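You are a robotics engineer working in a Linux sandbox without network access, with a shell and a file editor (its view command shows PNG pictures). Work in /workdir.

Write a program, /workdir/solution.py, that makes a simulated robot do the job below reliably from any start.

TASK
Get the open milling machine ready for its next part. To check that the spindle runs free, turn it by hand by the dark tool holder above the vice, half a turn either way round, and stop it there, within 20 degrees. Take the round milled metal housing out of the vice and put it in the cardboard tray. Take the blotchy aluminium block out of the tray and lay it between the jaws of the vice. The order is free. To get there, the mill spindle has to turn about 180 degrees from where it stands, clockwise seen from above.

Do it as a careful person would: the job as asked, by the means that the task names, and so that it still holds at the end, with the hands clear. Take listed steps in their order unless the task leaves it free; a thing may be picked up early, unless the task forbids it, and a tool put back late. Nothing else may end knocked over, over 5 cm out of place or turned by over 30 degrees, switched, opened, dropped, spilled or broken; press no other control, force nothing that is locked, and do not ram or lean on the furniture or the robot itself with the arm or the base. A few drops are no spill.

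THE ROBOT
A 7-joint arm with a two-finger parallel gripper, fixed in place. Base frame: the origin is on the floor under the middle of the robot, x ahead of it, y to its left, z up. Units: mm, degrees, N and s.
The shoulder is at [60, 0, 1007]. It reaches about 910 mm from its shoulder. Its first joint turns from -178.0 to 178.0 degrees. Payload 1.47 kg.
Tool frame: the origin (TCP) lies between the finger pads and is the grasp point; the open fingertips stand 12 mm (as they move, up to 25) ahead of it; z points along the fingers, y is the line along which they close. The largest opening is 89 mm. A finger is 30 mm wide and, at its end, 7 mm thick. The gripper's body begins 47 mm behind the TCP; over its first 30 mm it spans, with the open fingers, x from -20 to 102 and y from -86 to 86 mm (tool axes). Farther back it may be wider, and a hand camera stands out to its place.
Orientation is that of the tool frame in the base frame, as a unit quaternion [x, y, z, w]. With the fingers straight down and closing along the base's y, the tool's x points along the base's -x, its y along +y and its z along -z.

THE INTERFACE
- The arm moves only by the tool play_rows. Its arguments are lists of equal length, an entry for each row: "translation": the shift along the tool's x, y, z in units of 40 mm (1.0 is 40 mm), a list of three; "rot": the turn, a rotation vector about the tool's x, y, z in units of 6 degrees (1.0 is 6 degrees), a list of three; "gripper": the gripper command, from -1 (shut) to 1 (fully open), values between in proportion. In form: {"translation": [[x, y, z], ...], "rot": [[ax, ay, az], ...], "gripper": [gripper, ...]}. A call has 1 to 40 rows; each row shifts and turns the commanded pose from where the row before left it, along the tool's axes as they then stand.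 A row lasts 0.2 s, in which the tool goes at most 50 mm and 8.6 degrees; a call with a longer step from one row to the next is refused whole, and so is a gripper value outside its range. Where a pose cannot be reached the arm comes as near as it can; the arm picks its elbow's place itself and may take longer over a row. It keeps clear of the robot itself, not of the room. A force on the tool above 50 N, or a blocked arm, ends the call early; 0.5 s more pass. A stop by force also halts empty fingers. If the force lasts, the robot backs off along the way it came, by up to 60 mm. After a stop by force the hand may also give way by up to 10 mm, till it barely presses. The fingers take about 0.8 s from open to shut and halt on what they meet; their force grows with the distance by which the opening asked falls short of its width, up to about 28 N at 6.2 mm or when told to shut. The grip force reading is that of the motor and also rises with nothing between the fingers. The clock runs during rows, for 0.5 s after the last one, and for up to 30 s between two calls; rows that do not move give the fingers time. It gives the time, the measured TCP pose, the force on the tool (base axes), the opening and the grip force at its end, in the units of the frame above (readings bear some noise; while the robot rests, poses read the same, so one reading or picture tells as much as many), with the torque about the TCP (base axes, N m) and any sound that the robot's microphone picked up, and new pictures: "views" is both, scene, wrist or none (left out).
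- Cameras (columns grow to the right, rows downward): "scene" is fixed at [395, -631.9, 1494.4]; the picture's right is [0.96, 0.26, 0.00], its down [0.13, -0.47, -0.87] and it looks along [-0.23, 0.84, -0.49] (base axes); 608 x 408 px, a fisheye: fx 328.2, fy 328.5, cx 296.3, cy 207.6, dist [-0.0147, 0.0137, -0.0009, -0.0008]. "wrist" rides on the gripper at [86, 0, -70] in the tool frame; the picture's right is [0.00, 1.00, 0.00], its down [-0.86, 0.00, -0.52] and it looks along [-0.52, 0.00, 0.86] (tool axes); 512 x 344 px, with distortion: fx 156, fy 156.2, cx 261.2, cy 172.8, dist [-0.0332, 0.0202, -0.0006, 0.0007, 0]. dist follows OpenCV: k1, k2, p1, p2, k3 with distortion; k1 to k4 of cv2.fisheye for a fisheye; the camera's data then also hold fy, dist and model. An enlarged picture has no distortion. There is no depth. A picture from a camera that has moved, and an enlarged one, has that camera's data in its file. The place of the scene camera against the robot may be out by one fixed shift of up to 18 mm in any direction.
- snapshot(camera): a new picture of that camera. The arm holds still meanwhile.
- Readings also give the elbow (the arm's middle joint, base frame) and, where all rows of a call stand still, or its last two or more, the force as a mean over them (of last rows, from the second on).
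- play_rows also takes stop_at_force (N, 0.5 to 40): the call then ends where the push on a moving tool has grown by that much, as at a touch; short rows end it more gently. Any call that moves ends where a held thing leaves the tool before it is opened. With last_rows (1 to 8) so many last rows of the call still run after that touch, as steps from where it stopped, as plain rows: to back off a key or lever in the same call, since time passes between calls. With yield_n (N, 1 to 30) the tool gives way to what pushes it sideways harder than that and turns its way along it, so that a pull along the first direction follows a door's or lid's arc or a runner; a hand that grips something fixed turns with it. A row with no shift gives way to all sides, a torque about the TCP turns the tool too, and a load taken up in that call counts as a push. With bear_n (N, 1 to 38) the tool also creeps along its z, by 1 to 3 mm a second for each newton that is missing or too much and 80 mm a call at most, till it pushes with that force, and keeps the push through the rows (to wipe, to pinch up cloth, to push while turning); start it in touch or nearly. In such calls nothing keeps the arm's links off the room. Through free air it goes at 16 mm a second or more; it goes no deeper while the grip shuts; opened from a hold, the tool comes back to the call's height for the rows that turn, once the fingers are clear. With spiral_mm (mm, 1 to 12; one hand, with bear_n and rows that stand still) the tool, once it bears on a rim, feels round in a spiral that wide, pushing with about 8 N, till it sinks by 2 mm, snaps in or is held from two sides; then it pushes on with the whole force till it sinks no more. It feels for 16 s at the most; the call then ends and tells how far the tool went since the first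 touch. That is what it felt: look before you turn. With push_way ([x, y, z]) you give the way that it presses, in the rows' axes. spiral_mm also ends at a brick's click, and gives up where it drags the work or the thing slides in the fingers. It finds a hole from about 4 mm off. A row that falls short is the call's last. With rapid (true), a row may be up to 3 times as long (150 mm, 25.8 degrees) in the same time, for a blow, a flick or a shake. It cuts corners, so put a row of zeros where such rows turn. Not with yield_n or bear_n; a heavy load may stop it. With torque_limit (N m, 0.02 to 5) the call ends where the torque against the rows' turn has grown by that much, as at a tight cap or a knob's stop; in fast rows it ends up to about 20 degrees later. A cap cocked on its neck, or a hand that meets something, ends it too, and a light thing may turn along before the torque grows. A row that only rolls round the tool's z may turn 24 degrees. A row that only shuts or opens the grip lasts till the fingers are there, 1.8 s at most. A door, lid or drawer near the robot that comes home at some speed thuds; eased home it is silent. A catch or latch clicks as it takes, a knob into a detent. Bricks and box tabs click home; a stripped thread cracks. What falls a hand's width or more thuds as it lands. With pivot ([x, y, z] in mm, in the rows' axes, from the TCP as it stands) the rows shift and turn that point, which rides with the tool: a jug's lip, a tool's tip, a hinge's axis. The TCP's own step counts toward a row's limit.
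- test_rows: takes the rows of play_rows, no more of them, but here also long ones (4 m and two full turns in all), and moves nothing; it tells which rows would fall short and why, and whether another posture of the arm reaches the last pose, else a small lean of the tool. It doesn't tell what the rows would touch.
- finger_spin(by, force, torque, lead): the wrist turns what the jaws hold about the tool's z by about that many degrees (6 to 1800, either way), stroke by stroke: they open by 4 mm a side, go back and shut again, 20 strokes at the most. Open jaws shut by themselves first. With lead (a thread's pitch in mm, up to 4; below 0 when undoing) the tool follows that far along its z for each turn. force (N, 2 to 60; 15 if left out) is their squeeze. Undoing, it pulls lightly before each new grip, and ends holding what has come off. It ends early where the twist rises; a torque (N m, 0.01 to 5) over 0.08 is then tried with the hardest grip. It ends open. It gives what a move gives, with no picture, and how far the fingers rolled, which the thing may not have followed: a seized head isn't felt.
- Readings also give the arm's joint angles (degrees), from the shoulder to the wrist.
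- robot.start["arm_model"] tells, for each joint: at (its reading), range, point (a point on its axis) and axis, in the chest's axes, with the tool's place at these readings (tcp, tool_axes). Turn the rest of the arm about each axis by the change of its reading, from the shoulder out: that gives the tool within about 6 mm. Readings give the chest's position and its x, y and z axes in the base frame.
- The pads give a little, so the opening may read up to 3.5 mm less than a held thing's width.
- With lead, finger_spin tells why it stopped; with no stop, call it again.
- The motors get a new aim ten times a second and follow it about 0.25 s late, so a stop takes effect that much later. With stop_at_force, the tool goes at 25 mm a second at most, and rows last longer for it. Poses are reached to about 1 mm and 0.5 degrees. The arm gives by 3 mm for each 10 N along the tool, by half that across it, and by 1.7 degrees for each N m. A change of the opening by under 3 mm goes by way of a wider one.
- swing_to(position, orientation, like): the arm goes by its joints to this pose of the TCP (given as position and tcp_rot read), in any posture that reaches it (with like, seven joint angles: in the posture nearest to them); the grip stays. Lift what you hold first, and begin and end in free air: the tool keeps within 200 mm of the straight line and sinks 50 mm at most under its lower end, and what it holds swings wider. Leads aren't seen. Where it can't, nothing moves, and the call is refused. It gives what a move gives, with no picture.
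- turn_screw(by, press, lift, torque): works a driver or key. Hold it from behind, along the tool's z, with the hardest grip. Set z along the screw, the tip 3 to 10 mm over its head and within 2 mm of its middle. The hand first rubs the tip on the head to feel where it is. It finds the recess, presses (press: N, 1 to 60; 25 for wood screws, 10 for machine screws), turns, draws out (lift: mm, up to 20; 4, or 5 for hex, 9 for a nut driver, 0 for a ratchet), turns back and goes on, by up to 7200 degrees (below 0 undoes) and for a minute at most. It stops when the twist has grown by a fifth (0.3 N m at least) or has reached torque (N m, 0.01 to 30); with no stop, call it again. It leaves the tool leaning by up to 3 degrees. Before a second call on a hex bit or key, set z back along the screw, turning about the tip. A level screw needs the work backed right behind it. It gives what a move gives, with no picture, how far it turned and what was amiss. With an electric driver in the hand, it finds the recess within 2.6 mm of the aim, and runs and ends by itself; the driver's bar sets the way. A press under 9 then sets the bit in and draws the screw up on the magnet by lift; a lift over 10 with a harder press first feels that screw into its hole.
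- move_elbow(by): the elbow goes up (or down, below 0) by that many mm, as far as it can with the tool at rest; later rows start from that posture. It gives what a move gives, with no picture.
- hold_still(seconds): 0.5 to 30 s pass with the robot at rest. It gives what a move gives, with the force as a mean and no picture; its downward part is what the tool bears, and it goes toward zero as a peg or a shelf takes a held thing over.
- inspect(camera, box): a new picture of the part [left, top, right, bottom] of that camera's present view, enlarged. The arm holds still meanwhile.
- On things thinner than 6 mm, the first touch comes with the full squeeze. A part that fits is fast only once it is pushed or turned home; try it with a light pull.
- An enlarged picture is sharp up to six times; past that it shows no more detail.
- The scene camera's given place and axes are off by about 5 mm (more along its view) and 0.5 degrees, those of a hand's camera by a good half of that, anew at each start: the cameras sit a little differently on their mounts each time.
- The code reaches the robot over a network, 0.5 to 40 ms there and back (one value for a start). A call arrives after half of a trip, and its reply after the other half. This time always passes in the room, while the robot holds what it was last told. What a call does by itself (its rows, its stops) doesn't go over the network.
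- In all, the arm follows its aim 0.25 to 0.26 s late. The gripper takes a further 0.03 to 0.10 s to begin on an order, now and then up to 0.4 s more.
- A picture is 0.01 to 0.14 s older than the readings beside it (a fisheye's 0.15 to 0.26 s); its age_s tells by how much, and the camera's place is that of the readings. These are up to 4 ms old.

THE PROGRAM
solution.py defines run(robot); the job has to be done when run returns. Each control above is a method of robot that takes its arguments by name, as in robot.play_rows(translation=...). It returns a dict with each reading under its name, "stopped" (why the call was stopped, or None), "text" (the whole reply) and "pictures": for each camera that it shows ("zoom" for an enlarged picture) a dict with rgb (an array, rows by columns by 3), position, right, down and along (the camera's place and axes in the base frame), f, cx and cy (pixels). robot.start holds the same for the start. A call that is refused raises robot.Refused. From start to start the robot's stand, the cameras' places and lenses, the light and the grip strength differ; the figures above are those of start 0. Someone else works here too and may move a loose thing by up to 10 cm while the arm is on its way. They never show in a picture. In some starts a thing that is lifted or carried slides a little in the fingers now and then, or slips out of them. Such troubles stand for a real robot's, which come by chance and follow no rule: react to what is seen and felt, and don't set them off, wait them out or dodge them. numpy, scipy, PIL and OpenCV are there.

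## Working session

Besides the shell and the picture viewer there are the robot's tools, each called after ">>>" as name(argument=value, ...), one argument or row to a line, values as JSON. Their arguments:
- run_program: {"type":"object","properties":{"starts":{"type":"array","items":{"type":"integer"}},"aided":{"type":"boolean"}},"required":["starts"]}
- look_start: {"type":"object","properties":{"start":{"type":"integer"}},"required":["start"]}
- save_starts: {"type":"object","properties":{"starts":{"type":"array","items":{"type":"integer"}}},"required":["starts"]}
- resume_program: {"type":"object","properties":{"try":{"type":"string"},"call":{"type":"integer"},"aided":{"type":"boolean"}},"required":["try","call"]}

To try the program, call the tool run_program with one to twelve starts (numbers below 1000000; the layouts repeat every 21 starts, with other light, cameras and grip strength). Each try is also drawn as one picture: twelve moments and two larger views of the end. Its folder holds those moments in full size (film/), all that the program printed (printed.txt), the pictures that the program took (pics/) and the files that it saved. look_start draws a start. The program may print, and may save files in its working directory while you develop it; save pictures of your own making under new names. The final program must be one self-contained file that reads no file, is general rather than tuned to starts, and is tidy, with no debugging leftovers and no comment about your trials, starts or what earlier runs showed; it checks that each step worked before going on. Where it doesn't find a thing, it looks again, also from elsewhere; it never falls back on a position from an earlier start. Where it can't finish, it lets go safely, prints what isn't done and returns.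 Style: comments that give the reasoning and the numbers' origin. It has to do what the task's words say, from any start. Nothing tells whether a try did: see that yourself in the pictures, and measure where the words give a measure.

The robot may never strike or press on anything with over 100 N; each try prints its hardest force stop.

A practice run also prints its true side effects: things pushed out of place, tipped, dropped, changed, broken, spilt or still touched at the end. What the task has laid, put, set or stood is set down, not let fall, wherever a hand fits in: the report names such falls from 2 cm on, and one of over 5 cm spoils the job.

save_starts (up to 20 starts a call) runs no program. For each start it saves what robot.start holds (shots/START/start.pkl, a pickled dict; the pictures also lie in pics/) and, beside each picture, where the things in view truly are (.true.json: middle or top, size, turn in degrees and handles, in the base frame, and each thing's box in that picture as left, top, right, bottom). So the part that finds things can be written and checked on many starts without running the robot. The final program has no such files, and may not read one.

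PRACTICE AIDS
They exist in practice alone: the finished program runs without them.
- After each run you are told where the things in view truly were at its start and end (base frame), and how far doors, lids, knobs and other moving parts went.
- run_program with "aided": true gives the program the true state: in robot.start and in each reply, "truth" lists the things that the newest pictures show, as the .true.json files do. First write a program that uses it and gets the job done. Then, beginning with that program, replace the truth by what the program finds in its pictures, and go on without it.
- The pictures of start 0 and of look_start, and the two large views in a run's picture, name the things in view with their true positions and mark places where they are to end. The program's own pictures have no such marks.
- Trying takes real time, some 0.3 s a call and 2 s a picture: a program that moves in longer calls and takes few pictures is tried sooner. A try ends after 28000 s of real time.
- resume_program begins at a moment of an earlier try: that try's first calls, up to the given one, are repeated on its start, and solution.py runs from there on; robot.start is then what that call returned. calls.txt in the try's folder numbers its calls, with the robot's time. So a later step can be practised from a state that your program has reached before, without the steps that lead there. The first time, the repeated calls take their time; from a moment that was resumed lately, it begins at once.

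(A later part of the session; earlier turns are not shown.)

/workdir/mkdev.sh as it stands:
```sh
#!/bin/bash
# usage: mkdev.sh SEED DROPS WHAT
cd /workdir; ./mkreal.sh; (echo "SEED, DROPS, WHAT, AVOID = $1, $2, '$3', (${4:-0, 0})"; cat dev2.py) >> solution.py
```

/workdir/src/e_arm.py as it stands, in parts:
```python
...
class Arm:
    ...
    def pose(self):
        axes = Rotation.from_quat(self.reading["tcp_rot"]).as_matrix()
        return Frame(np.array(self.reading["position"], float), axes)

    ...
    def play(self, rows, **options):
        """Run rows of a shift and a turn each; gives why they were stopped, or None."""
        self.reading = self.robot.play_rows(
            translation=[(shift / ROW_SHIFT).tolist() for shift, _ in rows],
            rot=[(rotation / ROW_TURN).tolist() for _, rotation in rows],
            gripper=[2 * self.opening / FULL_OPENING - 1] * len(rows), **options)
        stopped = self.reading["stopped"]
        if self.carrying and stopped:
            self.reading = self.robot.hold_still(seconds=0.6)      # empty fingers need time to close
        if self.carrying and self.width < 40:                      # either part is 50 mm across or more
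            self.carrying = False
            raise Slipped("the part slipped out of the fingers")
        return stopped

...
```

```bash
cd /workdir && for s in 0 1 2 19 40; do echo "== $s"; cat runs/037_start$s/dev.txt | cut -c1-220; done
```

```text
== 0
vice [431.9 361.  929. ] 45.0 5 0.13
tray [-753. -452.  -61.] 433
  examine 43.9 [ 0.  0. 17.] 35 0.94
  examine 45.1 [ 1. -0. 22.] 15 0.86
  confirm 0.86 miss 0.0 dz 0.7
found housing [ 1. -0. 22.] 179 tilt 3 0.86 t 45.1
  examine 50.8 [ 1. -0. 22.] 15 0.95
  stop [ 4. -0. 25.] -1 30 dz -7.5
grasp [ 4.  1. 29.] -1 50.8 0.95 dz -3.4
at [ -61. -116.   85.]
  examine 70.5 [ 0.  0. 17.] 35 0.42
  examine 70.5 [-53.  32.   5.] 12 0.4
  examine 70.5 [  5. -82.   5.] 12 0.53
  examine 70.5 [ 50. -72.  20.] 12 0.48
  examine 70.5 [-54. -31.   5.] 12 0.38
  examine 70.5 [ 5. 84.  5.] 12 0.54
  examine 70.5 [55. 74. 10.] 12 0.46
  examine 70.5 [48. 84. 20.] 12 0.48
  examine 70.5 [-1. 11. 47.] 12 0.54
changes [(-181, -449, 0, 0.43), (-8, -438, -100, 0.41), (-25, -279, -80, 0.39), (-160, -350, -20, 0.28), (3, -17, 40, 0.23), (59, -279, -120, 0.2), (-78, -452, -60, 0.16)]
  examine 98.8 [-181. -449.    5.] 35 0.48
  examine 98.8 [ -55. -436.  -61.] 12 0.45
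  examine 98.8 [ -54. -492.  -61.] 12 0.61
  examine 98.8 [ -36. -446. -110.] 12 0.44
  examine 98.8 [-159. -423.  -34.] 12 0.49
  examine 98.8 [-207. -413.    8.] 12 0.39
  examine 98.8 [-160. -392.   13.] 12 0.48
  examine 115.1 [  -8. -438.  -95.] 35 0.51
  examine 115.1 [  70. -447. -128.] 12 0.61
  examine 115.1 [  11. -434.  -54.] 12 0.51
  examine 115.1 [  73. -431. -128.] 12 0.61
  examine 125.9 [ -25. -279.  -75.] 35 0.38
  examine 125.9 [-103. -303.  -27.] 12 0.37
  examine 125.9 [  11. -348.  -69.] 12 0.41
  examine 125.9 [  -1. -305.  -85.] 12 0.51
  examine 125.9 [  10. -312.  -69.] 12 0.4
  examine 125.9 [  12. -335.  -77.] 12 0.43
  examine 125.9 [  12. -278.  -77.] 12 0.43
  examine 135.7 [-160. -350.  -15.] 35 0.42
  examine 135.7 [-105. -360.  -54.] 12 0.42
  examine 135.7 [-152. -386.  -27.] 12 0.49
  examine 135.7 [-151. -418.  -34.] 12 0.53
  examine 135.7 [-194. -391.   28.] 12 0.38
  examine 143.5 [  3. -17.  45.] 35 0.47
  examine 143.5 [-55.  32.   3.] 12 0.24
  examine 143.5 [50. 72. 18.] 12 0.48
  examine 143.5 [ 7. 66. 23.] 12 0.48
  examine 143.5 [  5. -85.   8.] 12 0.5
  examine 143.5 [-71. -72.  23.] 12 0.34
  examine 143.5 [-42. -63.   8.] 12 0.46
  examine 143.5 [ 48. -82.  28.] 12 0.46
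  examine 143.5 [ -39. -133.    3.] 12 0.43
  examine 158.0 [  59. -279. -115.] 35 0.37
  examine 158.0 [  -9. -256.  -85.] 12 0.45
  examine 158.0 [ -16. -267. -110.] 12 0.4
  examine 158.0 [  54. -255. -119.] 12 0.4
  examine 158.0 [  54. -289. -128.] 12 0.44
  examine 158.0 [  -8. -265. -110.] 12 0.4
  examine 158.0 [  97. -262. -128.] 12 0.38
  examine 172.8 [ -78. -452.  -55.] 35 0.38
  examine 172.8 [   7. -446.  -61.] 12 0.61
  examine 172.8 [   5. -434.  -54.] 12 0.61
  examine 172.8 [  19. -455. -101.] 12 0.71
  examine 172.8 [   0. -445.  -69.] 12 0.57
  examine 172.8 [-152. -444.   -3.] 12 0.36
  examine 172.8 [-122. -419.  -15.] 12 0.33
  examine 172.8 [  -2. -429.  -27.] 12 0.56
  examine 172.8 [ -52. -354.  -69.] 12 0.31
  examine 178.9 [   5. -445.  -55.] 15 0.63
  confirm 0.63 miss 4.8 dz 26.8
  examine 184.7 [-753. -452.  -44.] 35 0.28
  examine 184.7 [-746. -427.  -14.] 12 0.36
  examine 184.7 [-757. -425.  -20.] 12 0.36
  examine 184.7 [-739. -414.  -43.] 12 0.3
  examine 184.7 [-701. -424.  -14.] 12 0.31
  examine 184.7 [-701. -437.  -14.] 12 0.3
  examine 184.7 [-771. -425.  -20.] 12 0.35
  examine 184.7 [-779. -374.  -25.] 12 0.22
  examine 184.7 [-819. -392.  -37.] 12 0.27
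  examine 192.1 [-752. -322.  -44.] 35 0.0
  examine 192.1 [-757. -408.  -14.] 12 0.38
  examine 192.1 [-749. -411.  -20.] 12 0.38
  examine 192.1 [-743. -419.  -56.] 12 0.35
  examine 192.1 [-743. -404.  -37.] 12 0.37
  examine 192.1 [-690. -271.  -25.] 12 0.34
  examine 192.1 [-809. -274.  -14.] 12 0.35
  examine 201.3 [-754. -582.  -44.] 35 0.0
  examine 201.3 [-693. -636.  -25.] 12 0.35
  examine 201.3 [-826. -644.  -56.] 12 0.3
  examine 201.3 [-827. -518.  -56.] 12 0.26
  examine 201.3 [-681. -628.  -56.] 12 0.33
  examine 201.3 [-780. -497.  -25.] 12 0.2
  examine 201.3 [-701. -621.  -14.] 12 0.41
  examine 210.1 [ 0.  0. 17.] 35 0.44
  examine 210.1 [-52.  29.  10.] 12 0.4
  examine 210.1 [  6. -83.   5.] 12 0.49
  examine 210.1 [ 8. 69. 20.] 12 0.53
  examine 210.1 [-54. -31.   5.] 12 0.39
  examine 210.1 [ 49. -80.  20.] 12 0.48
  examine 210.1 [ 57. -76.   5.] 12 0.49
  examine 210.1 [55. 74. 10.] 12 0.47
  examine 210.1 [ 7. 81. 15.] 12 0.48
== 1
vice [501.8 290.1 928.9] 44.9 5 0.08
tray [-751. -453.  -61.] 431
  examine 46.3 [ 0.  0. 17.] 35 0.92
  examine 47.7 [ 1. -0. 22.] 15 0.86
  confirm 0.86 miss 0.6 dz -1.9
found housing [ 1. -0. 21.] 180 tilt 1 0.86 t 47.7
  examine 53.5 [ 1. -0. 21.] 15 0.92
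  stop [ 3. -1. 25.] -10 30 dz -5.8
grasp [ 3. -0. 30.] -10 51.3 0.92 dz -0.7
at [-653. -449.   88.]
tray [-751. -452.  -64.] 435
  examine 86.2 [-751. -448.  -47.] 35 0.31
  examine 86.2 [-747. -426.  -14.] 12 0.42
  examine 86.2 [-756. -425.  -19.] 12 0.36
  examine 86.2 [-803. -426.  -14.] 12 0.32
  examine 86.2 [-699. -414.  -14.] 12 0.35
  examine 86.2 [-739. -414.  -37.] 12 0.39
  examine 86.2 [-698. -430.  -19.] 12 0.29
  examine 86.2 [-796. -378.  -31.] 12 0.17
  examine 86.2 [-807. -394.  -25.] 12 0.33
changes [(-617, -470, -60, 0.54), (-200, -328, 0, 0.16), (-239, -431, -20, 0.15)]
  examine 114.5 [-617. -470.  -55.] 35 0.87
  examine 115.9 [-618. -456.  -69.] 15 0.86
  confirm 0.86 miss 0.2 dz 7.9
found housing [-618. -456.  -61.] 107 tilt 2 0.86 t 115.9
  examine 124.6 [-618. -456.  -61.] 15 0.81
  stop [-612. -448.  -52.] 0 10 dz 3.5
grasp [-612. -449.  -45.] 0 64.7 0.81 dz 9.9
at [-678. -450.   86.]
== 2
vice [467.4 326.  929.3] 45.5 5 0.2
tray [-757. -447.  -63.] 433
  examine 44.8 [ 0.  0. 17.] 35 0.92
  examine 46.2 [ 1. -1. 22.] 15 0.86
  confirm 0.86 miss 1.1 dz -2.5
found housing [ 1. -1. 19.] 179 tilt 1 0.86 t 46.2
  examine 52.1 [ 1. -1. 19.] 15 0.9
  stop [ 4. -1. 25.] -11 30 dz -4.5
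grasp [ 4. -2. 31.] -11 50.7 0.9 dz 0.9
at [-734. -480.   85.]
tray [-757. -446.  -64.] 435
  examine 93.5 [-757. -480.  -47.] 35 0.0
  examine 93.5 [-755. -425.  -16.] 12 0.4
  examine 93.5 [-764. -424.  -16.] 12 0.37
  examine 93.5 [-698. -419.  -21.] 12 0.41
  examine 93.5 [-746. -407.  -58.] 12 0.34
  examine 93.5 [-811. -428.  -16.] 12 0.37
  examine 93.5 [-684. -427.  -27.] 12 0.41
changes [(-669, -417, -20, 0.84), (-842, -384, 20, 0.34), (-1096, -205, -120, 0.28), (-1086, -279, -120, 0.28), (-846, -324, 20, 0.26), (-916, -252, -120, 0.21), (-1015, -308, -80, 0.21)]
  examine 118.7 [-669. -417.  -15.] 35 0.41
  examine 118.7 [-683. -421.   33.] 12 0.41
  examine 118.7 [-743. -417.  -18.] 12 0.38
  examine 118.7 [-755. -416.  -24.] 12 0.35
  examine 118.7 [-702. -411. -128.] 12 0.28
  examine 118.7 [-746. -409.  -70.] 12 0.41
  examine 118.7 [-727. -419.   10.] 12 0.39
  examine 118.7 [-682. -404.   33.] 12 0.41
  examine 118.7 [-725. -411.   33.] 12 0.41
  examine 130.9 [-842. -384.   25.] 35 0.32
  examine 130.9 [-779. -404.   10.] 12 0.46
  examine 130.9 [-874. -271. -102.] 12 0.41
  examine 130.9 [-661. -405. -128.] 12 0.22
  examine 130.9 [-744. -422.  -56.] 12 0.33
  examine 130.9 [-936. -277. -102.] 12 0.45
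  examine 130.9 [-678. -378.  -78.] 12 0.34
  examine 130.9 [-874. -282.  -12.] 12 0.33
  examine 130.9 [-906. -228. -119.] 12 0.19
  examine 155.7 [-1096.  -205.  -115.] 35 0.22
  examine 155.7 [-1073.  -284.  -128.] 12 0.28
  examine 155.7 [-1026.  -240.  -128.] 12 0.21
  examine 155.7 [-1149.  -192.  -128.] 12 0.18
  examine 155.7 [-1031.  -271.   -94.] 12 0.28
  examine 155.7 [-1015.  -236.  -110.] 12 0.24
  examine 178.2 [-1086.  -279.  -115.] 35 0.29
  examine 178.2 [-1078.  -327.  -128.] 12 0.26
  examine 178.2 [-1077.  -206.  -119.] 12 0.25
  examine 178.2 [-1077.  -265.  -128.] 12 0.27
  examine 178.2 [-1077.  -215.  -128.] 12 0.27
  examine 178.2 [-1022.  -323.  -101.] 12 0.27
  examine 191.9 [-846. -324.   25.] 35 0.27
  examine 191.9 [-787. -382.   24.] 12 0.41
  examine 191.9 [-665. -356. -128.] 12 0.18
  examine 191.9 [-874. -258. -101.] 12 0.38
  examine 191.9 [-677. -328.  -84.] 12 0.34
  examine 191.9 [-744. -423.  -54.] 12 0.35
  examine 191.9 [-752. -399.  -40.] 12 0.37
  examine 191.9 [-764. -424.  -54.] 12 0.35
  examine 191.9 [-785. -375.   19.] 12 0.44
  examine 208.6 [-916. -252. -115.] 35 0.29
  examine 208.6 [-902. -343. -119.] 12 0.39
  examine 208.6 [-904. -297.  -94.] 12 0.4
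  examine 208.6 [-947. -255. -128.] 12 0.27
  examine 208.6 [-854. -302. -110.] 12 0.24
  examine 208.6 [-892. -297.  -94.] 12 0.33
  examine 227.9 [-1015.  -308.   -75.] 35 0.25
  examine 227.9 [-963. -257. -128.] 12 0.28
  examine 227.9 [-925. -278.  -84.] 12 0.43
  examine 227.9 [-922. -352. -101.] 12 0.26
  examine 236.1 [-757. -446.  -47.] 35 0.28
  examine 236.1 [-755. -420.  -16.] 12 0.37
  examine 236.1 [-765. -419.  -16.] 12 0.37
  examine 236.1 [-697. -412.  -27.] 12 0.41
  examine 236.1 [-676. -414.  -58.] 12 0.36
  examine 242.8 [-756. -316.  -47.] 35 0.0
  examine 242.8 [-754. -402.  -16.] 12 0.4
  examine 242.8 [-764. -401.  -16.] 12 0.37
  examine 242.8 [-749. -395.  -27.] 12 0.39
  examine 242.8 [-685. -257.  -45.] 12 0.36
  examine 242.8 [-816. -264.  -21.] 12 0.38
  examine 251.9 [-758. -577.  -47.] 35 0.0
  examine 251.9 [-697. -633.  -39.] 12 0.33
  examine 251.9 [-830. -636.  -51.] 12 0.31
  examine 251.9 [-690. -628.  -58.] 12 0.33
  examine 251.9 [-826. -518.  -51.] 12 0.25
  examine 251.9 [-785. -495.  -16.] 12 0.21
  examine 251.9 [-690. -601.  -45.] 12 0.26
  examine 262.7 [ 0.  0. 17.] 35 0.49
  examine 262.7 [ 49. -79.  10.] 12 0.49
  examine 262.7 [48. 71. 15.] 12 0.47
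  examine 262.7 [-54.  30.   5.] 12 0.42
  examine 262.7 [  6. -82.  10.] 12 0.52
  examine 262.7 [-74.  53.  20.] 12 0.37
  examine 262.7 [-35.  65.  30.] 12 0.39
  examine 262.7 [47. 80. 25.] 12 0.49
  examine 262.7 [ 2. 11. 47.] 12 0.54
== 19
vice [250.3 609.6 929.3] 89.8 5 0.25
tray [-750. -454.  -66.] 436
  examine 53.7 [ 0.  0. 17.] 35 0.91
  examine 55.1 [ 1.  0. 21.] 15 0.76
  confirm 0.76 miss 0.5 dz -2.0
found housing [ 1.  0. 19.] 180 tilt 1 0.76 t 55.1
  examine 60.9 [ 1.  0. 19.] 15 0.94
  stop [ 3. -1. 25.] -20 30 dz -4.9
grasp [ 3. -2. 30.] -20 51.3 0.94 dz 0.5
at [-2. -2. 83.]
  examine 81.3 [ 0.  0. 17.] 35 0.9
  examine 83.2 [ 2.  1. 21.] 15 0.88
  confirm 0.88 miss 0.3 dz -2.2
found housing [ 2.  1. 19.] 176 tilt 2 0.88 t 83.2
  examine 89.3 [ 2.  1. 19.] 15 0.92
  stop [ 5.  2. 25.] -14 30 dz -5.0
grasp [ 5.  2. 30.] -14 51.3 0.92 dz 0.1
at [ -74. -102.   88.]
  examine 110.4 [ 0.  0. 17.] 35 0.47
  examine 110.4 [54. 76.  5.] 12 0.5
  examine 110.4 [  7. -74.  25.] 12 0.51
  examine 110.4 [-39.  76.   5.] 12 0.52
  examine 110.4 [ 50. -80.  15.] 12 0.42
  examine 110.4 [ 56. -75.   5.] 12 0.43
  examine 110.4 [45. 80. 30.] 12 0.47
  examine 110.4 [-33. -73.  25.] 12 0.47
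  examine 110.4 [-32. -74.  39.] 12 0.48
changes [(61, -221, -40, 0.94), (16, -7, 20, 0.4), (-53, -482, -40, 0.19)]
  examine 139.9 [  61. -221.  -35.] 35 0.57
  examine 139.9 [  57. -221.  -47.] 12 0.94
  examine 145.0 [  58. -222.  -52.] 15 0.95
  confirm 0.95 miss 0.5 dz 1.1
found housing [  58. -222.  -51.] 56 tilt 2 0.95 t 145.0
  examine 155.0 [  58. -222.  -51.] 15 0.98
  stop [  60. -215.  -49.] -34 45 dz -6.9
grasp [  60. -213.  -44.] -34 66.7 0.98 dz -2.1
touch -0.5
tray [-751. -455.  -65.] 437
  examine 187.6 [-751. -540.  -48.] 35 1.0
  examine 188.9 [-750. -539.  -50.] 15 0.96
  confirm 0.96 miss 0.4 dz 3.2
found housing [-750. -539.  -47.] 12 tilt 0 0.96 t 188.9
tray [-751. -454.  -66.] 437
  examine 193.8 [-751. -455.  -47.] 35 0.97
  examine 195.7 [-751. -423.  -49.] 15 0.97
  confirm 0.97 miss 0.5 dz 0.3
found block [-751. -423.  -49.] 0 tilt 2 0.97 t 195.7
  examine 203.8 [-751. -423.  -49.] 15 0.95
  stop [-756. -425.  -46.] -90 30 dz -4.2
grasp [-755. -426.  -40.] -90 63.7 0.95 dz 1.3
at [-1. -5. 85.]
  examine 229.7 [ 0.  0. 19.] 35 0.72
  examine 229.7 [-87.  -5.  41.] 12 0.72
  examine 229.7 [ 0.  6. 41.] 12 0.73
  examine 229.7 [ 0. -6. 41.] 12 0.7
  examine 229.7 [-62.  15.  17.] 12 0.61
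  examine 229.7 [-100.  -14.   17.] 12 0.67
  examine 229.7 [-11. -68.  41.] 12 0.62
  examine 229.7 [-62. -15.  17.] 12 0.66
  examine 229.7 [66. 18. 17.] 12 0.59
  examine 232.7 [ 1.  8. 34.] 15 0.64
  confirm 0.64 miss 14.4 dz -7.7
changes [(-116, -120, -100, 0.97), (14, -5, 20, 0.41), (-65, -455, -20, 0.24), (-135, -450, -100, 0.15)]
  examine 254.8 [-116. -120.  -93.] 35 0.53
  examine 254.8 [ -40.  -67. -117.] 12 0.57
  examine 254.8 [-107. -103.  -99.] 12 0.5
  examine 254.8 [ -39. -114. -117.] 12 0.52
  examine 254.8 [ -39. -185. -117.] 12 0.48
  examine 254.8 [ -41. -142. -108.] 12 0.49
  examine 254.8 [-118.  -54.  -19.] 12 0.55
  examine 254.8 [-118.  -72.   21.] 12 0.43
  examine 254.8 [-114. -167.  -31.] 12 0.47
  examine 260.3 [14. -5. 27.] 35 0.71
  examine 260.3 [ 72.  42. -67.] 12 0.73
  examine 260.3 [ 3.  9. 26.] 12 0.73
  examine 260.3 [  4. -11.  26.] 12 0.74
  examine 260.3 [-64. -18.   5.] 12 0.66
  examine 260.3 [ -93.  -42. -108.] 12 0.73
  examine 260.3 [ 70. -33. -59.] 12 0.69
  examine 260.3 [ -1.  24. -13.] 12 0.69
  examine 260.3 [-63.  19.   5.] 12 0.57
  examine 264.5 [ 4. -9. 32.] 15 0.63
  confirm 0.63 miss 6.3 dz -39.8
  examine 273.4 [ -65. -455.  -13.] 35 0.45
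  examine 273.4 [ -90. -392.   10.] 12 0.52
  examine 282.6 [-135. -450.  -93.] 35 0.43
  examine 289.8 [-751. -454.  -47.] 35 0.0
  examine 289.8 [-743. -543.  -59.] 12 0.32
  examine 289.8 [-806. -534.  -40.] 12 0.25
  examine 289.8 [-806. -521.  -40.] 12 0.26
  examine 289.8 [-660. -463.  -53.] 12 0.26
  examine 289.8 [-756. -537.  -59.] 12 0.32
  examine 289.8 [-747. -542.  -23.] 12 0.29
  examine 289.8 [-755. -547.  -59.] 12 0.33
  examine 289.8 [-801. -507.  -23.] 12 0.28
  examine 295.3 [-749. -323.  -47.] 35 0.0
  examine 295.3 [-698. -281.  -23.] 12 0.39
  examine 295.3 [-695. -270.  -40.] 12 0.4
  examine 295.3 [-685. -275.  -40.] 12 0.4
  examine 295.3 [-676. -268.  -46.] 12 0.42
  examine 295.3 [-799. -282.  -17.] 12 0.28
  examine 295.3 [-810. -265.  -59.] 12 0.0
  examine 302.0 [-752. -586.  -47.] 35 0.16
  examine 302.0 [-804. -617.  -17.] 12 0.37
  examine 302.0 [-691. -633.  -47.] 12 0.47
  examine 302.0 [-800. -625.  -23.] 12 0.37
  examine 302.0 [-821. -638.  -59.] 12 0.42
  examine 302.0 [-666. -634.  -47.] 12 0.33
  examine 302.0 [-691. -623.  -47.] 12 0.47
  examine 310.1 [ 0.  0. 19.] 35 0.73
  examine 310.1 [-60.  14.  22.] 12 0.61
  examine 310.1 [ 3.  9. 27.] 12 0.76
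  examine 310.1 [-87.  -5.  41.] 12 0.67
  examine 310.1 [-0. -6. 41.] 12 0.7
  examine 310.1 [23. 68. 41.] 12 0.56
  examine 310.1 [-58. -12.  27.] 12 0.64
  examine 310.1 [ 2. 19.  7.] 12 0.73
  examine 310.1 [-13. -68.  36.] 12 0.6
  examine 313.2 [ 1.  8. 34.] 15 0.62
  confirm 0.62 miss 0.4 dz -33.2
== 40
vice [250.5 610.1 928.6] 90.1 5 0.14
tray [-753. -451.  -64.] 436
  examine 47.0 [ 0.  0. 17.] 35 0.93
  examine 48.4 [ 1. -0. 22.] 15 0.8
  confirm 0.8 miss 0.0 dz -2.5
found housing [ 1. -0. 19.] 180 tilt 1 0.8 t 48.4
  examine 54.3 [ 1. -0. 19.] 15 0.92
  stop [ 3. -1. 25.] -20 30 dz -4.2
grasp [ 3. -0. 31.] -20 51.2 0.92 dz 1.2
at [-735. -451.   84.]
tray [-753. -451.  -65.] 436
  examine 86.0 [-753. -450.  -48.] 35 0.49
  examine 86.0 [-687. -441.  -46.] 12 0.91
  examine 88.4 [-686. -441.  -49.] 15 0.9
  confirm 0.9 miss 0.5 dz 0.3
found housing [-686. -441.  -49.] 114 tilt 2 0.9 t 88.4
  examine 97.9 [-686. -441.  -49.] 15 0.98
  stop [-696. -436.  -42.] -26 45 dz -4.9
grasp [-695. -436.  -37.] -26 50.9 0.98 dz -0.5
at [-696. -435.   85.]
tray [-753. -451.  -64.] 434
  examine 126.6 [-753. -434.  -47.] 35 0.44
  examine 126.6 [-694. -438.  -47.] 12 0.93
  examine 129.2 [-692. -438.  -49.] 15 0.88
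  confirm 0.88 miss 0.0 dz -2.3
found housing [-692. -438.  -51.] 100 tilt 2 0.88 t 129.2
  examine 138.2 [-692. -438.  -51.] 15 0.97
  stop [-700. -432.  -42.] -40 45 dz -2.2
grasp [-699. -431.  -37.] -40 51.1 0.97 dz 2.9
touch -1.4
tray [-753. -452.  -64.] 436
  examine 168.8 [-753. -529.  -47.] 35 0.94
  examine 170.0 [-753. -539.  -50.] 15 0.89
  confirm 0.89 miss 0.7 dz -2.3
found housing [-753. -540.  -52.] 49 tilt 0 0.89 t 170.0
tray [-753. -452.  -65.] 435
  examine 174.9 [-753. -452.  -46.] 35 0.97
  examine 176.2 [-751. -417.  -48.] 15 0.97
  confirm 0.97 miss 0.0 dz 1.0
found block [-751. -417.  -47.] 4 tilt 3 0.97 t 176.2
  examine 183.4 [-751. -417.  -47.] 15 0.96
  stop [-751. -422.  -45.] -86 30 dz -5.4
grasp [-751. -421.  -38.] -86 63.7 0.96 dz 1.6
at [ 2. -2. 87.]
  examine 210.8 [ 0.  0. 19.] 35 0.69
  examine 210.8 [-62. -15.  17.] 12 0.67
  examine 210.8 [-62.  15.  17.] 12 0.63
  examine 210.8 [-0.  6. 41.] 12 0.7
  examine 210.8 [-84.  -5.  45.] 12 0.63
  examine 210.8 [63. 17. 22.] 12 0.58
  examine 210.8 [56.  8. 41.] 12 0.64
  examine 210.8 [ 2. 19.  7.] 12 0.66
  examine 210.8 [-94. -13.  27.] 12 0.64
  examine 213.9 [ 1.  8. 35.] 15 0.54
changes [(47, 3, 20, 0.63), (-83, -327, 20, 0.34), (-103, -197, 40, 0.28), (-123, -117, 20, 0.19), (-253, -417, -20, 0.18), (-143, -427, -100, 0.15)]
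  examine 237.8 [47.  3. 27.] 35 0.57
  examine 237.8 [ 60. -40. -68.] 12 0.75
  examine 237.8 [ 58.  38. -68.] 12 0.73
  examine 237.8 [  76.  113. -100.] 12 0.59
  examine 237.8 [ 8. 67. 40.] 12 0.68
  examine 237.8 [  65. -101.  -54.] 12 0.64
  examine 237.8 [-70. -19. -10.] 12 0.6
  examine 237.8 [ 124.   48. -126.] 12 0.64
  examine 237.8 [ 7.  9. 31.] 12 0.66
  examine 241.7 [ 59. -39. -60.] 15 0.28
  examine 250.0 [ -83. -327.   27.] 35 0.5
  examine 250.0 [   4. -447.  -68.] 12 0.67
  examine 250.0 [  -9. -367.   35.] 12 0.61
  examine 250.0 [ -12. -382.   40.] 12 0.54
  examine 250.0 [ -74. -366.   12.] 12 0.55
  examine 250.0 [ -10. -414.  -22.] 12 0.55
  examine 250.0 [ -74. -329.   12.] 12 0.57
  examine 250.0 [ -74. -338.   12.] 12 0.58
  examine 250.0 [ -75. -352.   17.] 12 0.55
  examine 255.7 [-103. -197.   47.] 35 0.47
  examine 255.7 [  27. -101. -108.] 12 0.62
  examine 255.7 [-11. -93. -38.] 12 0.56
  examine 255.7 [ -24. -138.   44.] 12 0.6
  examine 255.7 [ -78. -145.    5.] 12 0.56
  examine 255.7 [ -17. -235.   35.] 12 0.46
  examine 255.7 [ -83. -261.   21.] 12 0.55
  examine 255.7 [ -83. -248.   21.] 12 0.54
  examine 255.7 [ -23. -147.   44.] 12 0.68
  examine 261.3 [-123. -117.   27.] 35 0.58
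  examine 261.3 [ -8. -87. -47.] 12 0.55
  examine 261.3 [  32. -114. -108.] 12 0.53
  examine 261.3 [ -65. -103.   40.] 12 0.64
  examine 261.3 [-15.  11. -84.] 12 0.73
  examine 261.3 [-54. -14. -16.] 12 0.63
  examine 261.3 [-65. -93.  40.] 12 0.66
  examine 261.3 [ -65. -126.   40.] 12 0.54
  examine 261.3 [-118.  -60.    1.] 12 0.57
  examine 265.7 [-11.  19. -89.] 15 0.23
  examine 272.7 [-253. -417.  -13.] 35 0.56
  examine 272.7 [-277. -453.  -18.] 12 0.66
  examine 272.7 [-277. -444.  -18.] 12 0.66
  examine 272.7 [-277. -435.  -18.] 12 0.58
  examine 272.7 [-277. -420.  -12.] 12 0.53
  examine 272.7 [-277. -389.   -6.] 12 0.53
  examine 282.4 [-143. -427.  -93.] 35 0.5
  examine 282.4 [-116. -384.   40.] 12 0.53
  examine 282.4 [-210. -422.  -16.] 12 0.6
  examine 282.4 [-210. -431.  -16.] 12 0.6
  examine 282.4 [-114. -377.   35.] 12 0.54
  examine 282.4 [-212. -417.  -28.] 12 0.63
  examine 282.4 [-109. -404.   22.] 12 0.57
  examine 282.4 [-109. -395.   22.] 12 0.56
  examine 282.4 [-210. -442.  -16.] 12 0.59
  examine 291.1 [-753. -452.  -46.] 35 0.0
  examine 291.1 [-701. -510.  -21.] 12 0.31
  examine 291.1 [-692. -532.  -58.] 12 0.33
  examine 291.1 [-803. -519.  -16.] 12 0.26
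  examine 291.1 [-747. -537.  -58.] 12 0.29
  examine 291.1 [-736. -539.  -51.] 12 0.26
  examine 291.1 [-696. -507.  -39.] 12 0.32
  examine 291.1 [-802. -504.  -16.] 12 0.27
  examine 291.1 [-760. -522.  -51.] 12 0.21
  examine 296.7 [-752. -321.  -46.] 35 0.0
  examine 296.7 [-700. -278.  -21.] 12 0.36
  examine 296.7 [-685. -269.  -45.] 12 0.38
  examine 296.7 [-677. -272.  -39.] 12 0.39
  examine 296.7 [-806. -276.  -33.] 12 0.0
  examine 296.7 [-801. -249.  -58.] 12 0.28
  examine 296.7 [-686. -245.  -58.] 12 0.33
  examine 296.7 [-815. -280.  -51.] 12 0.35
  examine 303.5 [-754. -582.  -46.] 35 0.21
  examine 303.5 [-805. -612.  -16.] 12 0.36
  examine 303.5 [-693. -629.  -45.] 12 0.46
  examine 303.5 [-823. -635.  -58.] 12 0.41
  examine 303.5 [-685. -618.  -16.] 12 0.32
  examine 303.5 [-668. -630.  -45.] 12 0.34
  examine 303.5 [-693. -620.  -45.] 12 0.47
  examine 311.8 [ 0.  0. 19.] 35 0.7
  examine 311.8 [-62. -15.  17.] 12 0.66
  examine 311.8 [-62.  15.  17.] 12 0.64
  examine 311.8 [-87.  -7.  41.] 12 0.68
  examine 311.8 [-0.  6. 41.] 12 0.65
  examine 311.8 [ 0. 16. 17.] 12 0.66
  examine 311.8 [63. 17. 22.] 12 0.58
  examine 311.8 [56.  8. 41.] 12 0.63
  examine 311.8 [-55.  -6.  49.] 12 0.55
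```

View /workdir/runs/037_start1/film.png

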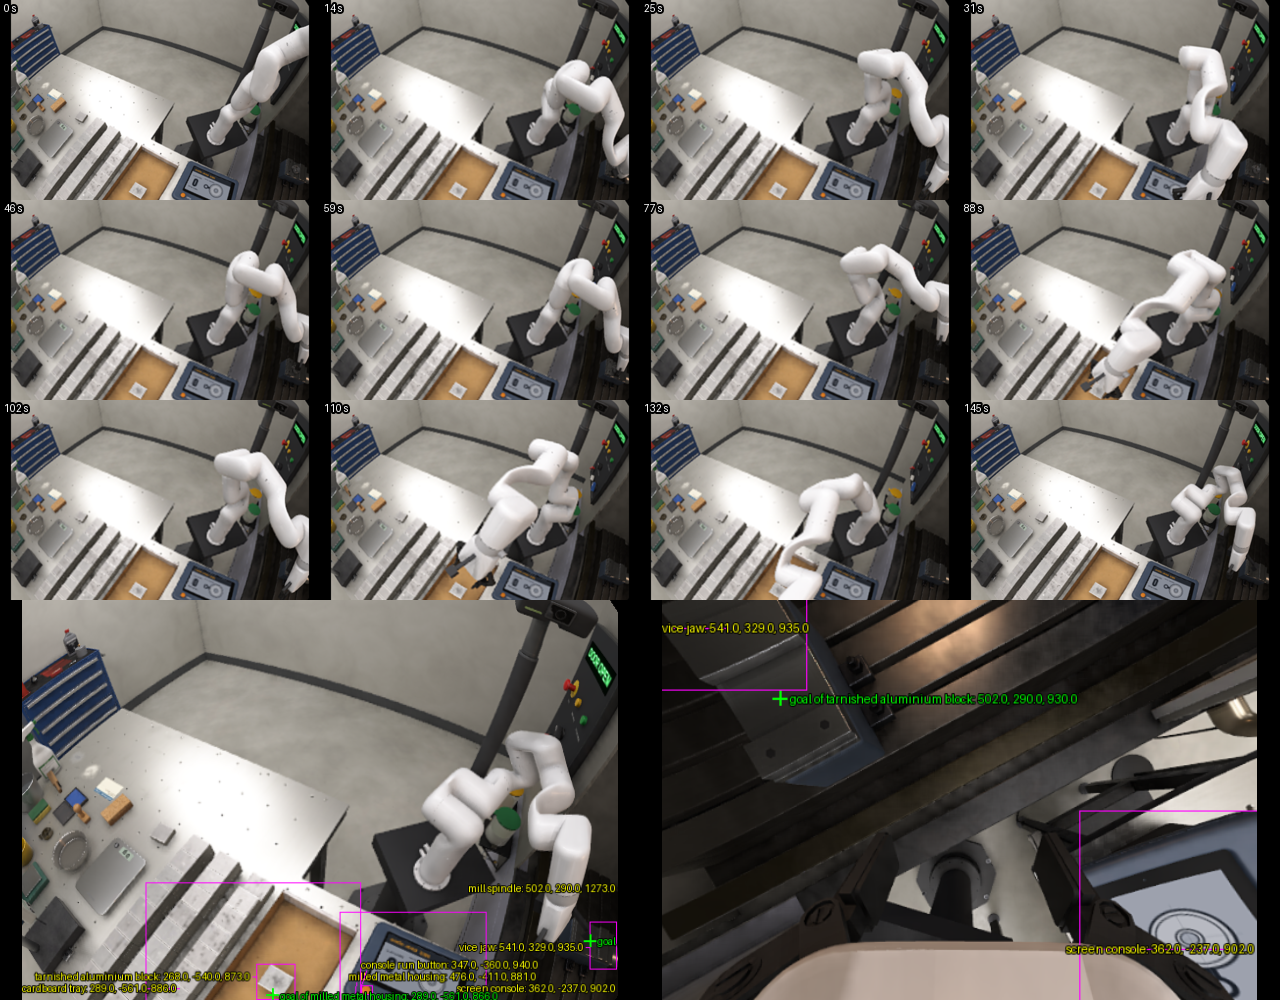

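```bash
cd /workdir && ls runs/037_start1; tail -25 runs/037_start1/calls.txt | cut -c1-200; ls runs/037_start1/film; cat kin.py | head -60
```

```text
calls.txt
dev.txt
film
film.png
pics
printed.txt
solution.py
state.pkl
68 101.6 s play_rows
69 101.6 s snapshot
70 105.6 s play_rows
71 106.3 s play_rows
72 106.3 s snapshot
73 110.3 s play_rows
74 111.1 s play_rows
75 111.1 s snapshot
76 113.8 s play_rows
77 114.5 s play_rows
78 114.5 s inspect
79 115.9 s play_rows
80 115.9 s inspect
81 124.6 s play_rows
82 124.6 s inspect
83 127.8 s play_rows
84 128.9 s play_rows
85 129.6 s play_rows
86 131.1 s play_rows
87 132.1 s play_rows
88 135.8 s play_rows
89 137.9 s play_rows
90 139.0 s play_rows
91 140.2 s play_rows
92 144.8 s play_rows
00_0s.png
01_14s.png
02_25s.png
03_31s.png
04_46s.png
05_59s.png
06_77s.png
07_88s.png
08_102s.png
09_110s.png
10_132s.png
11_145s.png
from lib import *
class Kin:
    def __init__(s,start):
        m=start['arm_model']; C=np.array(start['chest axes']).T; o=np.array(start['chest position'])
        s.at=np.array(m['at']); s.lim=np.array(m['range']); s.pt=np.array(m['point'])@C.T+o; s.ax=np.array([unit(a) for a in m['axis']])@C.T
        s.tcp=C@np.array(m['tcp'])+o; s.R=C@np.array(m['tool_axes']).T
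    def fk(s,q):
        R=np.eye(3);t=np.zeros(3);P=[];A=[]
        for i in range(7):
            p=R@s.pt[i]+t;a=R@s.ax[i];P.append(p);A.append(a)
            Ri=cv2.Rodrigues(a*np.radians(q[i]-s.at[i]))[0]; R=Ri@R; t=Ri@(t-p)+p
        return R@s.tcp+t,R@s.R,np.array(P),np.array(A)
    def ik(s,p1,R1,q):
        q=np.array(q,float)
        for _ in range(60):
            p,R,P,A=s.fk(q); e=np.r_[p1-p,200*cv2.Rodrigues(R1@R.T)[0].ravel()]
            if np.linalg.norm(e)<0.3: return q
            J=np.r_[np.cross(A,p-P).T,200*A.T]
            d=np.degrees(J.T@np.linalg.solve(J@J.T+100*np.eye(6),e)); d*=min(1,20/np.abs(d).max())
            q=np.clip(q+d,s.lim[:,0]+4,s.lim[:,1]-4)
        return None
```

```bash
cd /workdir && python - <<'E'
import re
p='src/e_arm.py'; s=open(p).read()
s=s.replace('''        stopped = self.reading["stopped"]
        if self.carrying and stopped:''','''        stopped = self.reading["stopped"]
        with open('joints.txt', 'a') as f: f.write(f"{self.reading['time']} {len(rows)} {np.round(self.reading['joint angles'])} {np.round(self.reading['elbow'])} {np.round(self.pose.origin)}\\n")  # DEV
        if self.carrying and stopped:''')
open(p,'w').write(s)
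E
./mkdev.sh 13 2 housing "-600, -60"
```

```text
(no output)
```

>>> run_program(
  starts=[1],
)

```text
start 1: the program ran to its end; ended at 679 s after 405 calls; force stops 0; side effects: spare was dropped, not set down; picture: runs/038_start1/film.png
truly, at the start (base frame, mm): mill spindle middle [502.0, 290.0, 1273.0], turned to 0.0 degrees (shut 0.0, open 360.0); milled metal housing middle [497.0, 285.0, 944.0], turned -135.0 degrees; cardboard tray middle [289.0, -561.0, 886.0], turned -136.0 degrees; tarnished aluminium block middle [268.0, -540.0, 873.0], turned -135.0 degrees; machine vice top [502.0, 290.0, 930.0], turned -135.0 degrees; spindle head middle [595.0, 383.0, 1506.0], slid to 0.0 (shut 0.0, open 250.0)
truly, at the end (base frame, mm): mill spindle middle [502.0, 290.0, 1273.0], turned to 0.0 degrees (shut 0.0, open 360.0); milled metal housing middle [186.0, -462.0, 871.0], turned 174.0 degrees; cardboard tray middle [289.0, -561.0, 886.0], turned -136.0 degrees; tarnished aluminium block middle [936.0, 292.0, 800.0], turned -161.0 degrees; machine vice top [502.0, 290.0, 930.0], turned -135.0 degrees; vice jaw middle [541.0, 329.0, 935.0], slid to 0.0 (shut 0.0, open 19.0); cycle start button middle [18.0, 371.0, 1290.0], slid to -0.0 (shut 0.0, open 4.0)
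truly, parts that move: mill spindle turns from 0 (shut) to 360 (open) degrees: 0 at the start, 0 to 0 on the way, 0 at the end; spindle head slides from 0 (shut) to 250 (open) mm: 0 at the start, 0 to 0 on the way, 0 at the end; vice jaw slides from 0 (shut) to 19 (open) mm: 0 at the start, 0 to 0 on the way, 0 at the end; console run button slides from 0 (shut) to 2 (open) mm: -0 at the start, -0 to -0 on the way, -0 at the end; cycle start button slides from 0 (shut) to 4 (open) mm: -0 at the start, -0 to -0 on the way, -0 at the end
Trying again: DROP
Trying again: the housing is no longer where it was seen
Trying again: DROP
Trying again: DROP
Trying again: the fingers have no room round the block
Trying again: the fingers have no room round the block
Trying again: the fingers have no room round the block
Trying again: the fingers have no room round the block
Trying again: the fingers have no room round the block
Trying again: the fingers have no room round the block
Trying again: the fingers have no room round the block
Trying again: the fingers have no room round the block
Trying again: the fingers have no room round the block
Trying again: the fingers have no room round the block
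Trying again: the fingers have no room round the block
FAILED the block could not be moved 679.0
```

```bash
cd /workdir && cat runs/038_start1/joints.txt | awk '{print}' | cut -c1-130 | head -90
```

```text
8.9 5 [ 35.  -8.  -1. 160.   1. -32.  -1.] [  66.    3. 1306.] [470. 268. 981.]
13.7 8 [ 64.  -8. -46. 123.  28.  56. -87.] [  93.  -21. 1302.] [488. 220. 999.]
16.6 11 [ 31. -19.   8. 138. -16.  39.  40.] [  18.  -16. 1302.] [ 431.  263. 1002.]
18.2 5 [ 45. -18. -15. 136.   2.  40. -16.] [  41.  -37. 1301.] [ 453.  241. 1000.]
20.6 2 [ 33. -45.   0. 140.   0.  55.  -0.] [ -84.  -91. 1250.] [ 367.  201. 1123.]
21.3 1 [ 33. -45.   0. 140.   0.  55.  -0.] [ -83.  -89. 1251.] [ 367.  202. 1123.]
24.9 15 [ 10. -25.  -8. 126.  -6.  48.   4.] [ -13.  -20. 1296.] [ 528.   -3. 1124.]
25.6 1 [ 10. -25.  -8. 127.  -6.  48.   4.] [ -11.  -22. 1296.] [ 526.   -4. 1122.]
29.6 17 [-10. -25. -20. 125. -13.  49.  10.] [ -20.   -0. 1293.] [ 452. -265. 1124.]
30.4 1 [-10. -25. -20. 125. -13.  49.  10.] [ -17.   -3. 1293.] [ 452. -266. 1123.]
34.4 17 [-29. -18. -34. 117. -15.  48.  11.] [   5.   -5. 1300.] [ 255. -482. 1124.]
35.1 1 [-29. -17. -34. 117. -16.  48.  12.] [   4.   -2. 1300.] [ 256. -481. 1123.]
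36.3 3 [-34. -29. -29. 134. -24.  43.  18.] [ -41.   37. 1289.] [ 235. -427. 1074.]
38.7 9 [-12. -21. -58. 120.  -6.  44. -23.] [ -23.  -27. 1292.] [ 225. -498. 1074.]
45.2 29 [ 31. -16.   2. 138.   1.  28.  -1.] [  30.  -16. 1304.] [ 467.  268. 1010.]
45.9 1 [ 31. -16.   2. 138.   2.  28.  -1.] [  30.  -16. 1304.] [ 469.  268. 1014.]
47.4 2 [ 33. -32.   1. 150.   1.  32.   0.] [ -33.  -58. 1286.] [ 410.  230. 1015.]
53.3 4 [ 33.  -7.  -0. 131.   2.  27.  -3.] [  76.   10. 1303.] [ 504.  292. 1001.]
55.8 2 [ 33.  -4.  -0. 135.   2.  19.  -4.] [  88.   16. 1305.] [504. 291. 961.]
57.9 11 [ 33.  -3.   0. 136.   3.  18.  -4.] [  93.   20. 1301.] [504. 291. 954.]
58.7 1 [ 33.  -4.   0. 135.   2.  18.  -4.] [  86.   20. 1303.] [504. 291. 958.]
60.2 3 [ 33.  -4.   0. 135.   2.  18.  -4.] [  91.   18. 1303.] [504. 292. 959.]
61.2 2 [ 33.  -6.   0. 133.   2.  23.  -3.] [  78.   15. 1307.] [504. 292. 984.]
68.7 3 [ -4.   1. -58. 119.  21.  34. -36.] [  88.  -46. 1298.] [ 356. -488. 1013.]
69.9 3 [ -4.   1. -58. 119.  21.  34. -36.] [  88.  -46. 1298.] [ 356. -488. 1013.]
71.0 3 [ -4.   1. -58. 119.  21.  34. -36.] [  88.  -46. 1298.] [ 356. -488. 1013.]
77.0 27 [ 29. -45.   3. 140.   4.  55.  -3.] [ -90.  -80. 1250.] [ 368.  202. 1124.]
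83.3 25 [-11. -22. -58. 121.  -8.  44. -22.] [ -29.  -27. 1290.] [ 229. -496. 1076.]
84.9 4 [-13.  -4. -54. 124.  -6.  29.   4.] [  64.  -44. 1302.] [ 274. -521. 1014.]
85.6 1 [-13.  -4. -54. 124.  -6.  29.   4.] [  63.  -41. 1301.] [ 272. -521. 1014.]
95.1 28 [ 40. -45.  -4. 140.  -5.  55.   5.] [ -68. -113. 1252.] [ 368.  203. 1120.]
95.9 1 [ 40. -45.  -4. 140.  -5.  55.   5.] [ -69. -112. 1251.] [ 367.  201. 1124.]
99.6 15 [ 19. -25. -16. 126. -10.  49.   7.] [  -9.  -38. 1294.] [ 527.   -5. 1122.]
100.4 1 [ 18. -26. -15. 127. -11.  48.   8.] [ -10.  -39. 1292.] [ 527.   -3. 1123.]
104.4 17 [ -1. -27. -27. 125. -19.  50.  14.] [ -29.  -22. 1287.] [ 451. -265. 1124.]
105.1 1 [ -1. -26. -27. 125. -19.  50.  14.] [ -30.  -22. 1291.] [ 453. -267. 1123.]
109.1 17 [-19. -20. -42. 117. -22.  49.  15.] [ -15.  -13. 1296.] [ 256. -481. 1124.]
109.9 1 [-18. -20. -43. 117. -21.  49.  15.] [ -11.  -18. 1295.] [ 256. -482. 1123.]
112.6 10 [-13. -15. -40. 133. -20.  30.  15.] [  14.  -26. 1297.] [ 358. -417. 1013.]
113.3 1 [-13. -16. -40. 133. -20.  29.  14.] [  16.  -24. 1301.] [ 359. -417. 1014.]
114.5 2 [-20. -31. -33. 145. -31.  34.  23.] [ -56.   12. 1279.] [ 318. -359. 1014.]
123.8 14 [  71.  -34. -116.  101.  -24.   62.  -60.] [  45. -189. 1236.] [ 399. -445.  922.]
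125.7 5 [  70.  -30. -112.   91.  -19.   74.  -61.] [  53. -168. 1253.] [ 399. -446. 1015.]
127.2 3 [  70.  -30. -112.   91.  -19.   74.  -61.] [  53. -168. 1253.] [ 399. -446. 1015.]
128.4 3 [  70.  -30. -112.   91.  -19.   74.  -61.] [  53. -168. 1253.] [ 399. -446. 1015.]
134.7 29 [ 34. -45.   0. 141.  -0.  55.   1.] [ -85.  -94. 1249.] [ 364.  202. 1118.]
136.4 2 [ 34. -45.  -0. 140.  -0.  55.   0.] [ -83.  -95. 1251.] [ 367.  202. 1123.]
137.2 1 [ 34. -45.  -0. 140.  -0.  55.   0.] [ -83.  -95. 1251.] [ 367.  202. 1123.]
140.8 15 [ 10. -25.  -9. 127.  -6.  48.   5.] [ -12.  -22. 1295.] [ 527.   -4. 1122.]
141.5 1 [ 10. -25.  -9. 126.  -6.  48.   5.] [ -12.  -22. 1295.] [ 527.   -4. 1124.]
145.5 17 [ -9. -25. -21. 125. -14.  49.  10.] [ -21.   -5. 1293.] [ 453. -265. 1125.]
146.2 1 [ -9. -25. -20. 125. -14.  49.  10.] [ -21.   -4. 1290.] [ 452. -266. 1122.]
150.2 17 [-28. -18. -35. 117. -16.  48.  12.] [   4.   -4. 1297.] [ 256. -481. 1123.]
151.1 1 [-28. -18. -35. 117. -16.  48.  11.] [   4.   -4. 1297.] [ 255. -482. 1124.]
153.8 10 [-18.  -6. -33. 127.  -7.  28.   5.] [  63.  -29. 1303.] [ 402. -427. 1014.]
156.3 2 [-18.   5. -34. 116.   6.  30.  -4.] [ 119.  -48. 1296.] [ 435. -465. 1014.]
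160.9 2 [-14. -11. -36. 131. -13.  28.   9.] [  39.  -27. 1300.] [ 392. -411. 1013.]
169.5 7 [-12.  21. -44. 121. -43.   1.  64.] [ 191.  -65. 1268.] [ 456. -490.  924.]
172.1 2 [-10.  29. -48. 122. -42.  -7.  67.] [ 224.  -67. 1245.] [ 455. -490.  885.]
173.4 11 [-10.  29. -48. 122. -42.  -7.  67.] [ 222.  -66. 1247.] [ 456. -490.  884.]
174.1 1 [-10.  28. -47. 122. -42.  -6.  67.] [ 220.  -68. 1251.] [ 456. -490.  888.]
175.7 3 [ -9.  29. -49. 122. -42.  -7.  67.] [ 224.  -64. 1246.] [ 456. -489.  888.]
176.6 2 [-10.  24. -46. 122. -43.  -3.  65.] [ 196.  -63. 1259.] [ 456. -489.  913.]
181.4 3 [-38.  23. -32. 103.  66.  27. -70.] [ 166. -114. 1261.] [ 350. -620.  988.]
182.3 2 [-36.  21. -34. 102.  60.  29. -65.] [ 160. -109. 1264.] [ 350. -620. 1014.]
183.5 3 [-36.  21. -34. 102.  60.  29. -66.] [ 160. -109. 1264.] [ 350. -620. 1014.]
184.6 3 [-36.  21. -34. 102.  60.  29. -66.] [ 160. -109. 1264.] [ 350. -620. 1014.]
191.0 29 [ 20. -46.   9. 140.  11.  56.  -9.] [-109.  -54. 1245.] [ 364.  201. 1125.]
197.5 25 [-11. -22. -58. 120.  -8.  44. -22.] [ -32.  -28. 1289.] [ 225. -496. 1078.]
199.8 8 [ -1.   9. -66. 116.  16.  30. -11.] [ 128.  -48. 1295.] [ 310. -541. 1013.]
202.3 2 [-16.  22. -55. 104.  30.  36. -19.] [ 177.  -82. 1268.] [ 332. -586. 1013.]
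203.7 2 [  5.   1. -71. 121.   2.  29.  -1.] [  87.  -46. 1300.] [ 301. -524. 1013.]
212.1 5 [-34.  33. -41.  96.  52.  39. -54.] [ 200. -135. 1233.] [ 346. -618.  932.]
214.5 2 [-35.  36. -37.  97.  56.  34. -57.] [ 210. -143. 1221.] [ 348. -620.  893.]
216.5 10 [-36.  36. -37.  97.  56.  34. -58.] [ 210. -146. 1218.] [ 348. -620.  887.]
217.3 1 [-36.  36. -37.  97.  56.  34. -58.] [ 210. -144. 1220.] [ 348. -620.  891.]
218.8 3 [-36.  36. -37.  97.  56.  34. -58.] [ 210. -144. 1220.] [ 348. -620.  891.]
219.8 2 [-34.  34. -39.  96.  53.  37. -55.] [ 206. -139. 1228.] [ 349. -620.  917.]
222.7 12 [-21. -21. -56. 141.  -2.  25. -32.] [ -26.  -13. 1292.] [ 193. -463.  962.]
225.4 2 [ -7. -16. -71. 145.   7.  15. -41.] [  -7.  -40. 1294.] [ 194. -463.  907.]
227.8 14 [  1. -15. -78. 145.  10.  12. -44.] [   2.  -52. 1296.] [ 195. -464.  892.]
230.2 3 [  1. -15. -78. 145.  11.  12. -44.] [   2.  -52. 1296.] [ 195. -464.  892.]
231.2 2 [-13. -17. -65. 144.   5.  17. -38.] [ -12.  -32. 1295.] [ 195. -464.  922.]
232.7 5 [-27. -24. -49. 136.  -5.  34. -28.] [ -37.    4. 1288.] [ 194. -464. 1013.]
234.3 3 [-27. -24. -48. 136.  -5.  33. -27.] [ -36.    7. 1291.] [ 194. -464. 1013.]
235.8 4 [-22. -17. -49. 122.   1.  42. -27.] [  -6.  -18. 1296.] [ 226. -495. 1073.]
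238.2 9 [-45. -27. -20. 145. -24.  33.  24.] [ -18.   54. 1290.] [ 228. -411. 1014.]
240.6 2 [-47. -29. -26. 145. -24.  33.  18.] [ -26.   54. 1286.] [ 184. -426. 1014.]
241.8 2 [-51. -45. -21. 156. -27.  39.  20.] [ -63.  124. 1249.] [ 164. -360. 1013.]
244.4 9 [-19. -18. -52. 121.  -1.  43. -27.] [ -11.  -22. 1294.] [ 226. -496. 1075.]
```

```bash
cd /workdir && for d in runs/0{2,3}*; do if grep -qs "slipped" $d/printed.txt; then f=$d/dev.txt; [ -f $f ] || f=$d/printed.txt; echo "== $d: $(tail -3 $d/printed.txt | grep -E 'ready|Not done' | cut -c1-60)"; grep -E -B1 -A0 "^at " $f | grep -v '^--' | cut -c1-90; fi; done; ls runs | grep -E "^0(2[3-9]|3[01])" | cut -d_ -f1 | uniq -c
```

```text
== runs/023_start100: Not done: putting the housing in the tray; laying the block 
Trying again: the part slipped out of the fingers
at [ -72. -151.   85.]
== runs/023_start101: The machine is ready.
Trying again: the part slipped out of the fingers
at [-752. -425.   49.]
== runs/023_start102: The machine is ready.
Trying again: the part slipped out of the fingers
at [-752. -422.   69.]
Trying again: the part slipped out of the fingers
at [-588. -424.   86.]
== runs/023_start107: The machine is ready.
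Trying again: the part slipped out of the fingers
at [-752. -426.   23.]
== runs/025_start19: 
Trying again: DROP
at [-572. -420.   84.]
Trying again: DROP
at [-744. -479.   86.]
Trying again: DROP
at [ 5.  0. 57.]
Trying again: DROP
at [ 1.  2. 87.]
Trying again: DROP
at [ 1.  0. 84.]
Trying again: the part slipped out of the fingers
at [ 1.  1. 52.]
Trying again: the part slipped out of the fingers
at [ 6.  4. 65.]
== runs/030_start115: Not done: putting the housing in the tray; laying the block 
grasp [ 2. -1. 29.] -10 51.1 0.94 dz -2.1
at [-131. -186.   86.]
== runs/030_start122: The machine is ready.
grasp [ 2. -1. 30.] -11 50.6 0.91 dz -0.5
at [ 1.  0. 54.]
== runs/030_start123: The machine is ready.
grasp [ 2. -1. 30.] -10 50.9 0.91 dz 0.2
at [ 1. -1. 86.]
grasp [ 5. -1. 30.] -2 51.0 0.9 dz -0.2
at [ 5. -2. 55.]
grasp [ 2. -7. 30.] -12 51.2 0.91 dz 0.3
at [-752. -544.  -28.]
== runs/034_start19: 
grasp [ 2. -2. 31.] -21 51.2 0.92 dz 0.2
at [ 4. -1. 56.]
grasp [ 2. -1. 31.] -13 51.3 0.89 dz -3.8
at [-103. -133.   88.]
== runs/034_start5: 
grasp [ 2.  1. 29.] -10 51.1 0.92 dz -1.3
at [ 1. -2. 82.]
grasp [ 1.  6. 30.] -8 50.6 0.92 dz -0.6
at [ 0.  5. 84.]
grasp [-752. -423.  -40.] -90 63.4 0.96 dz -0.2
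at [-565. -420.   89.]
      8 023
      4 024
      4 025
      4 026
      3 027
      8 028
      1 029
     12 030
      4 031
```

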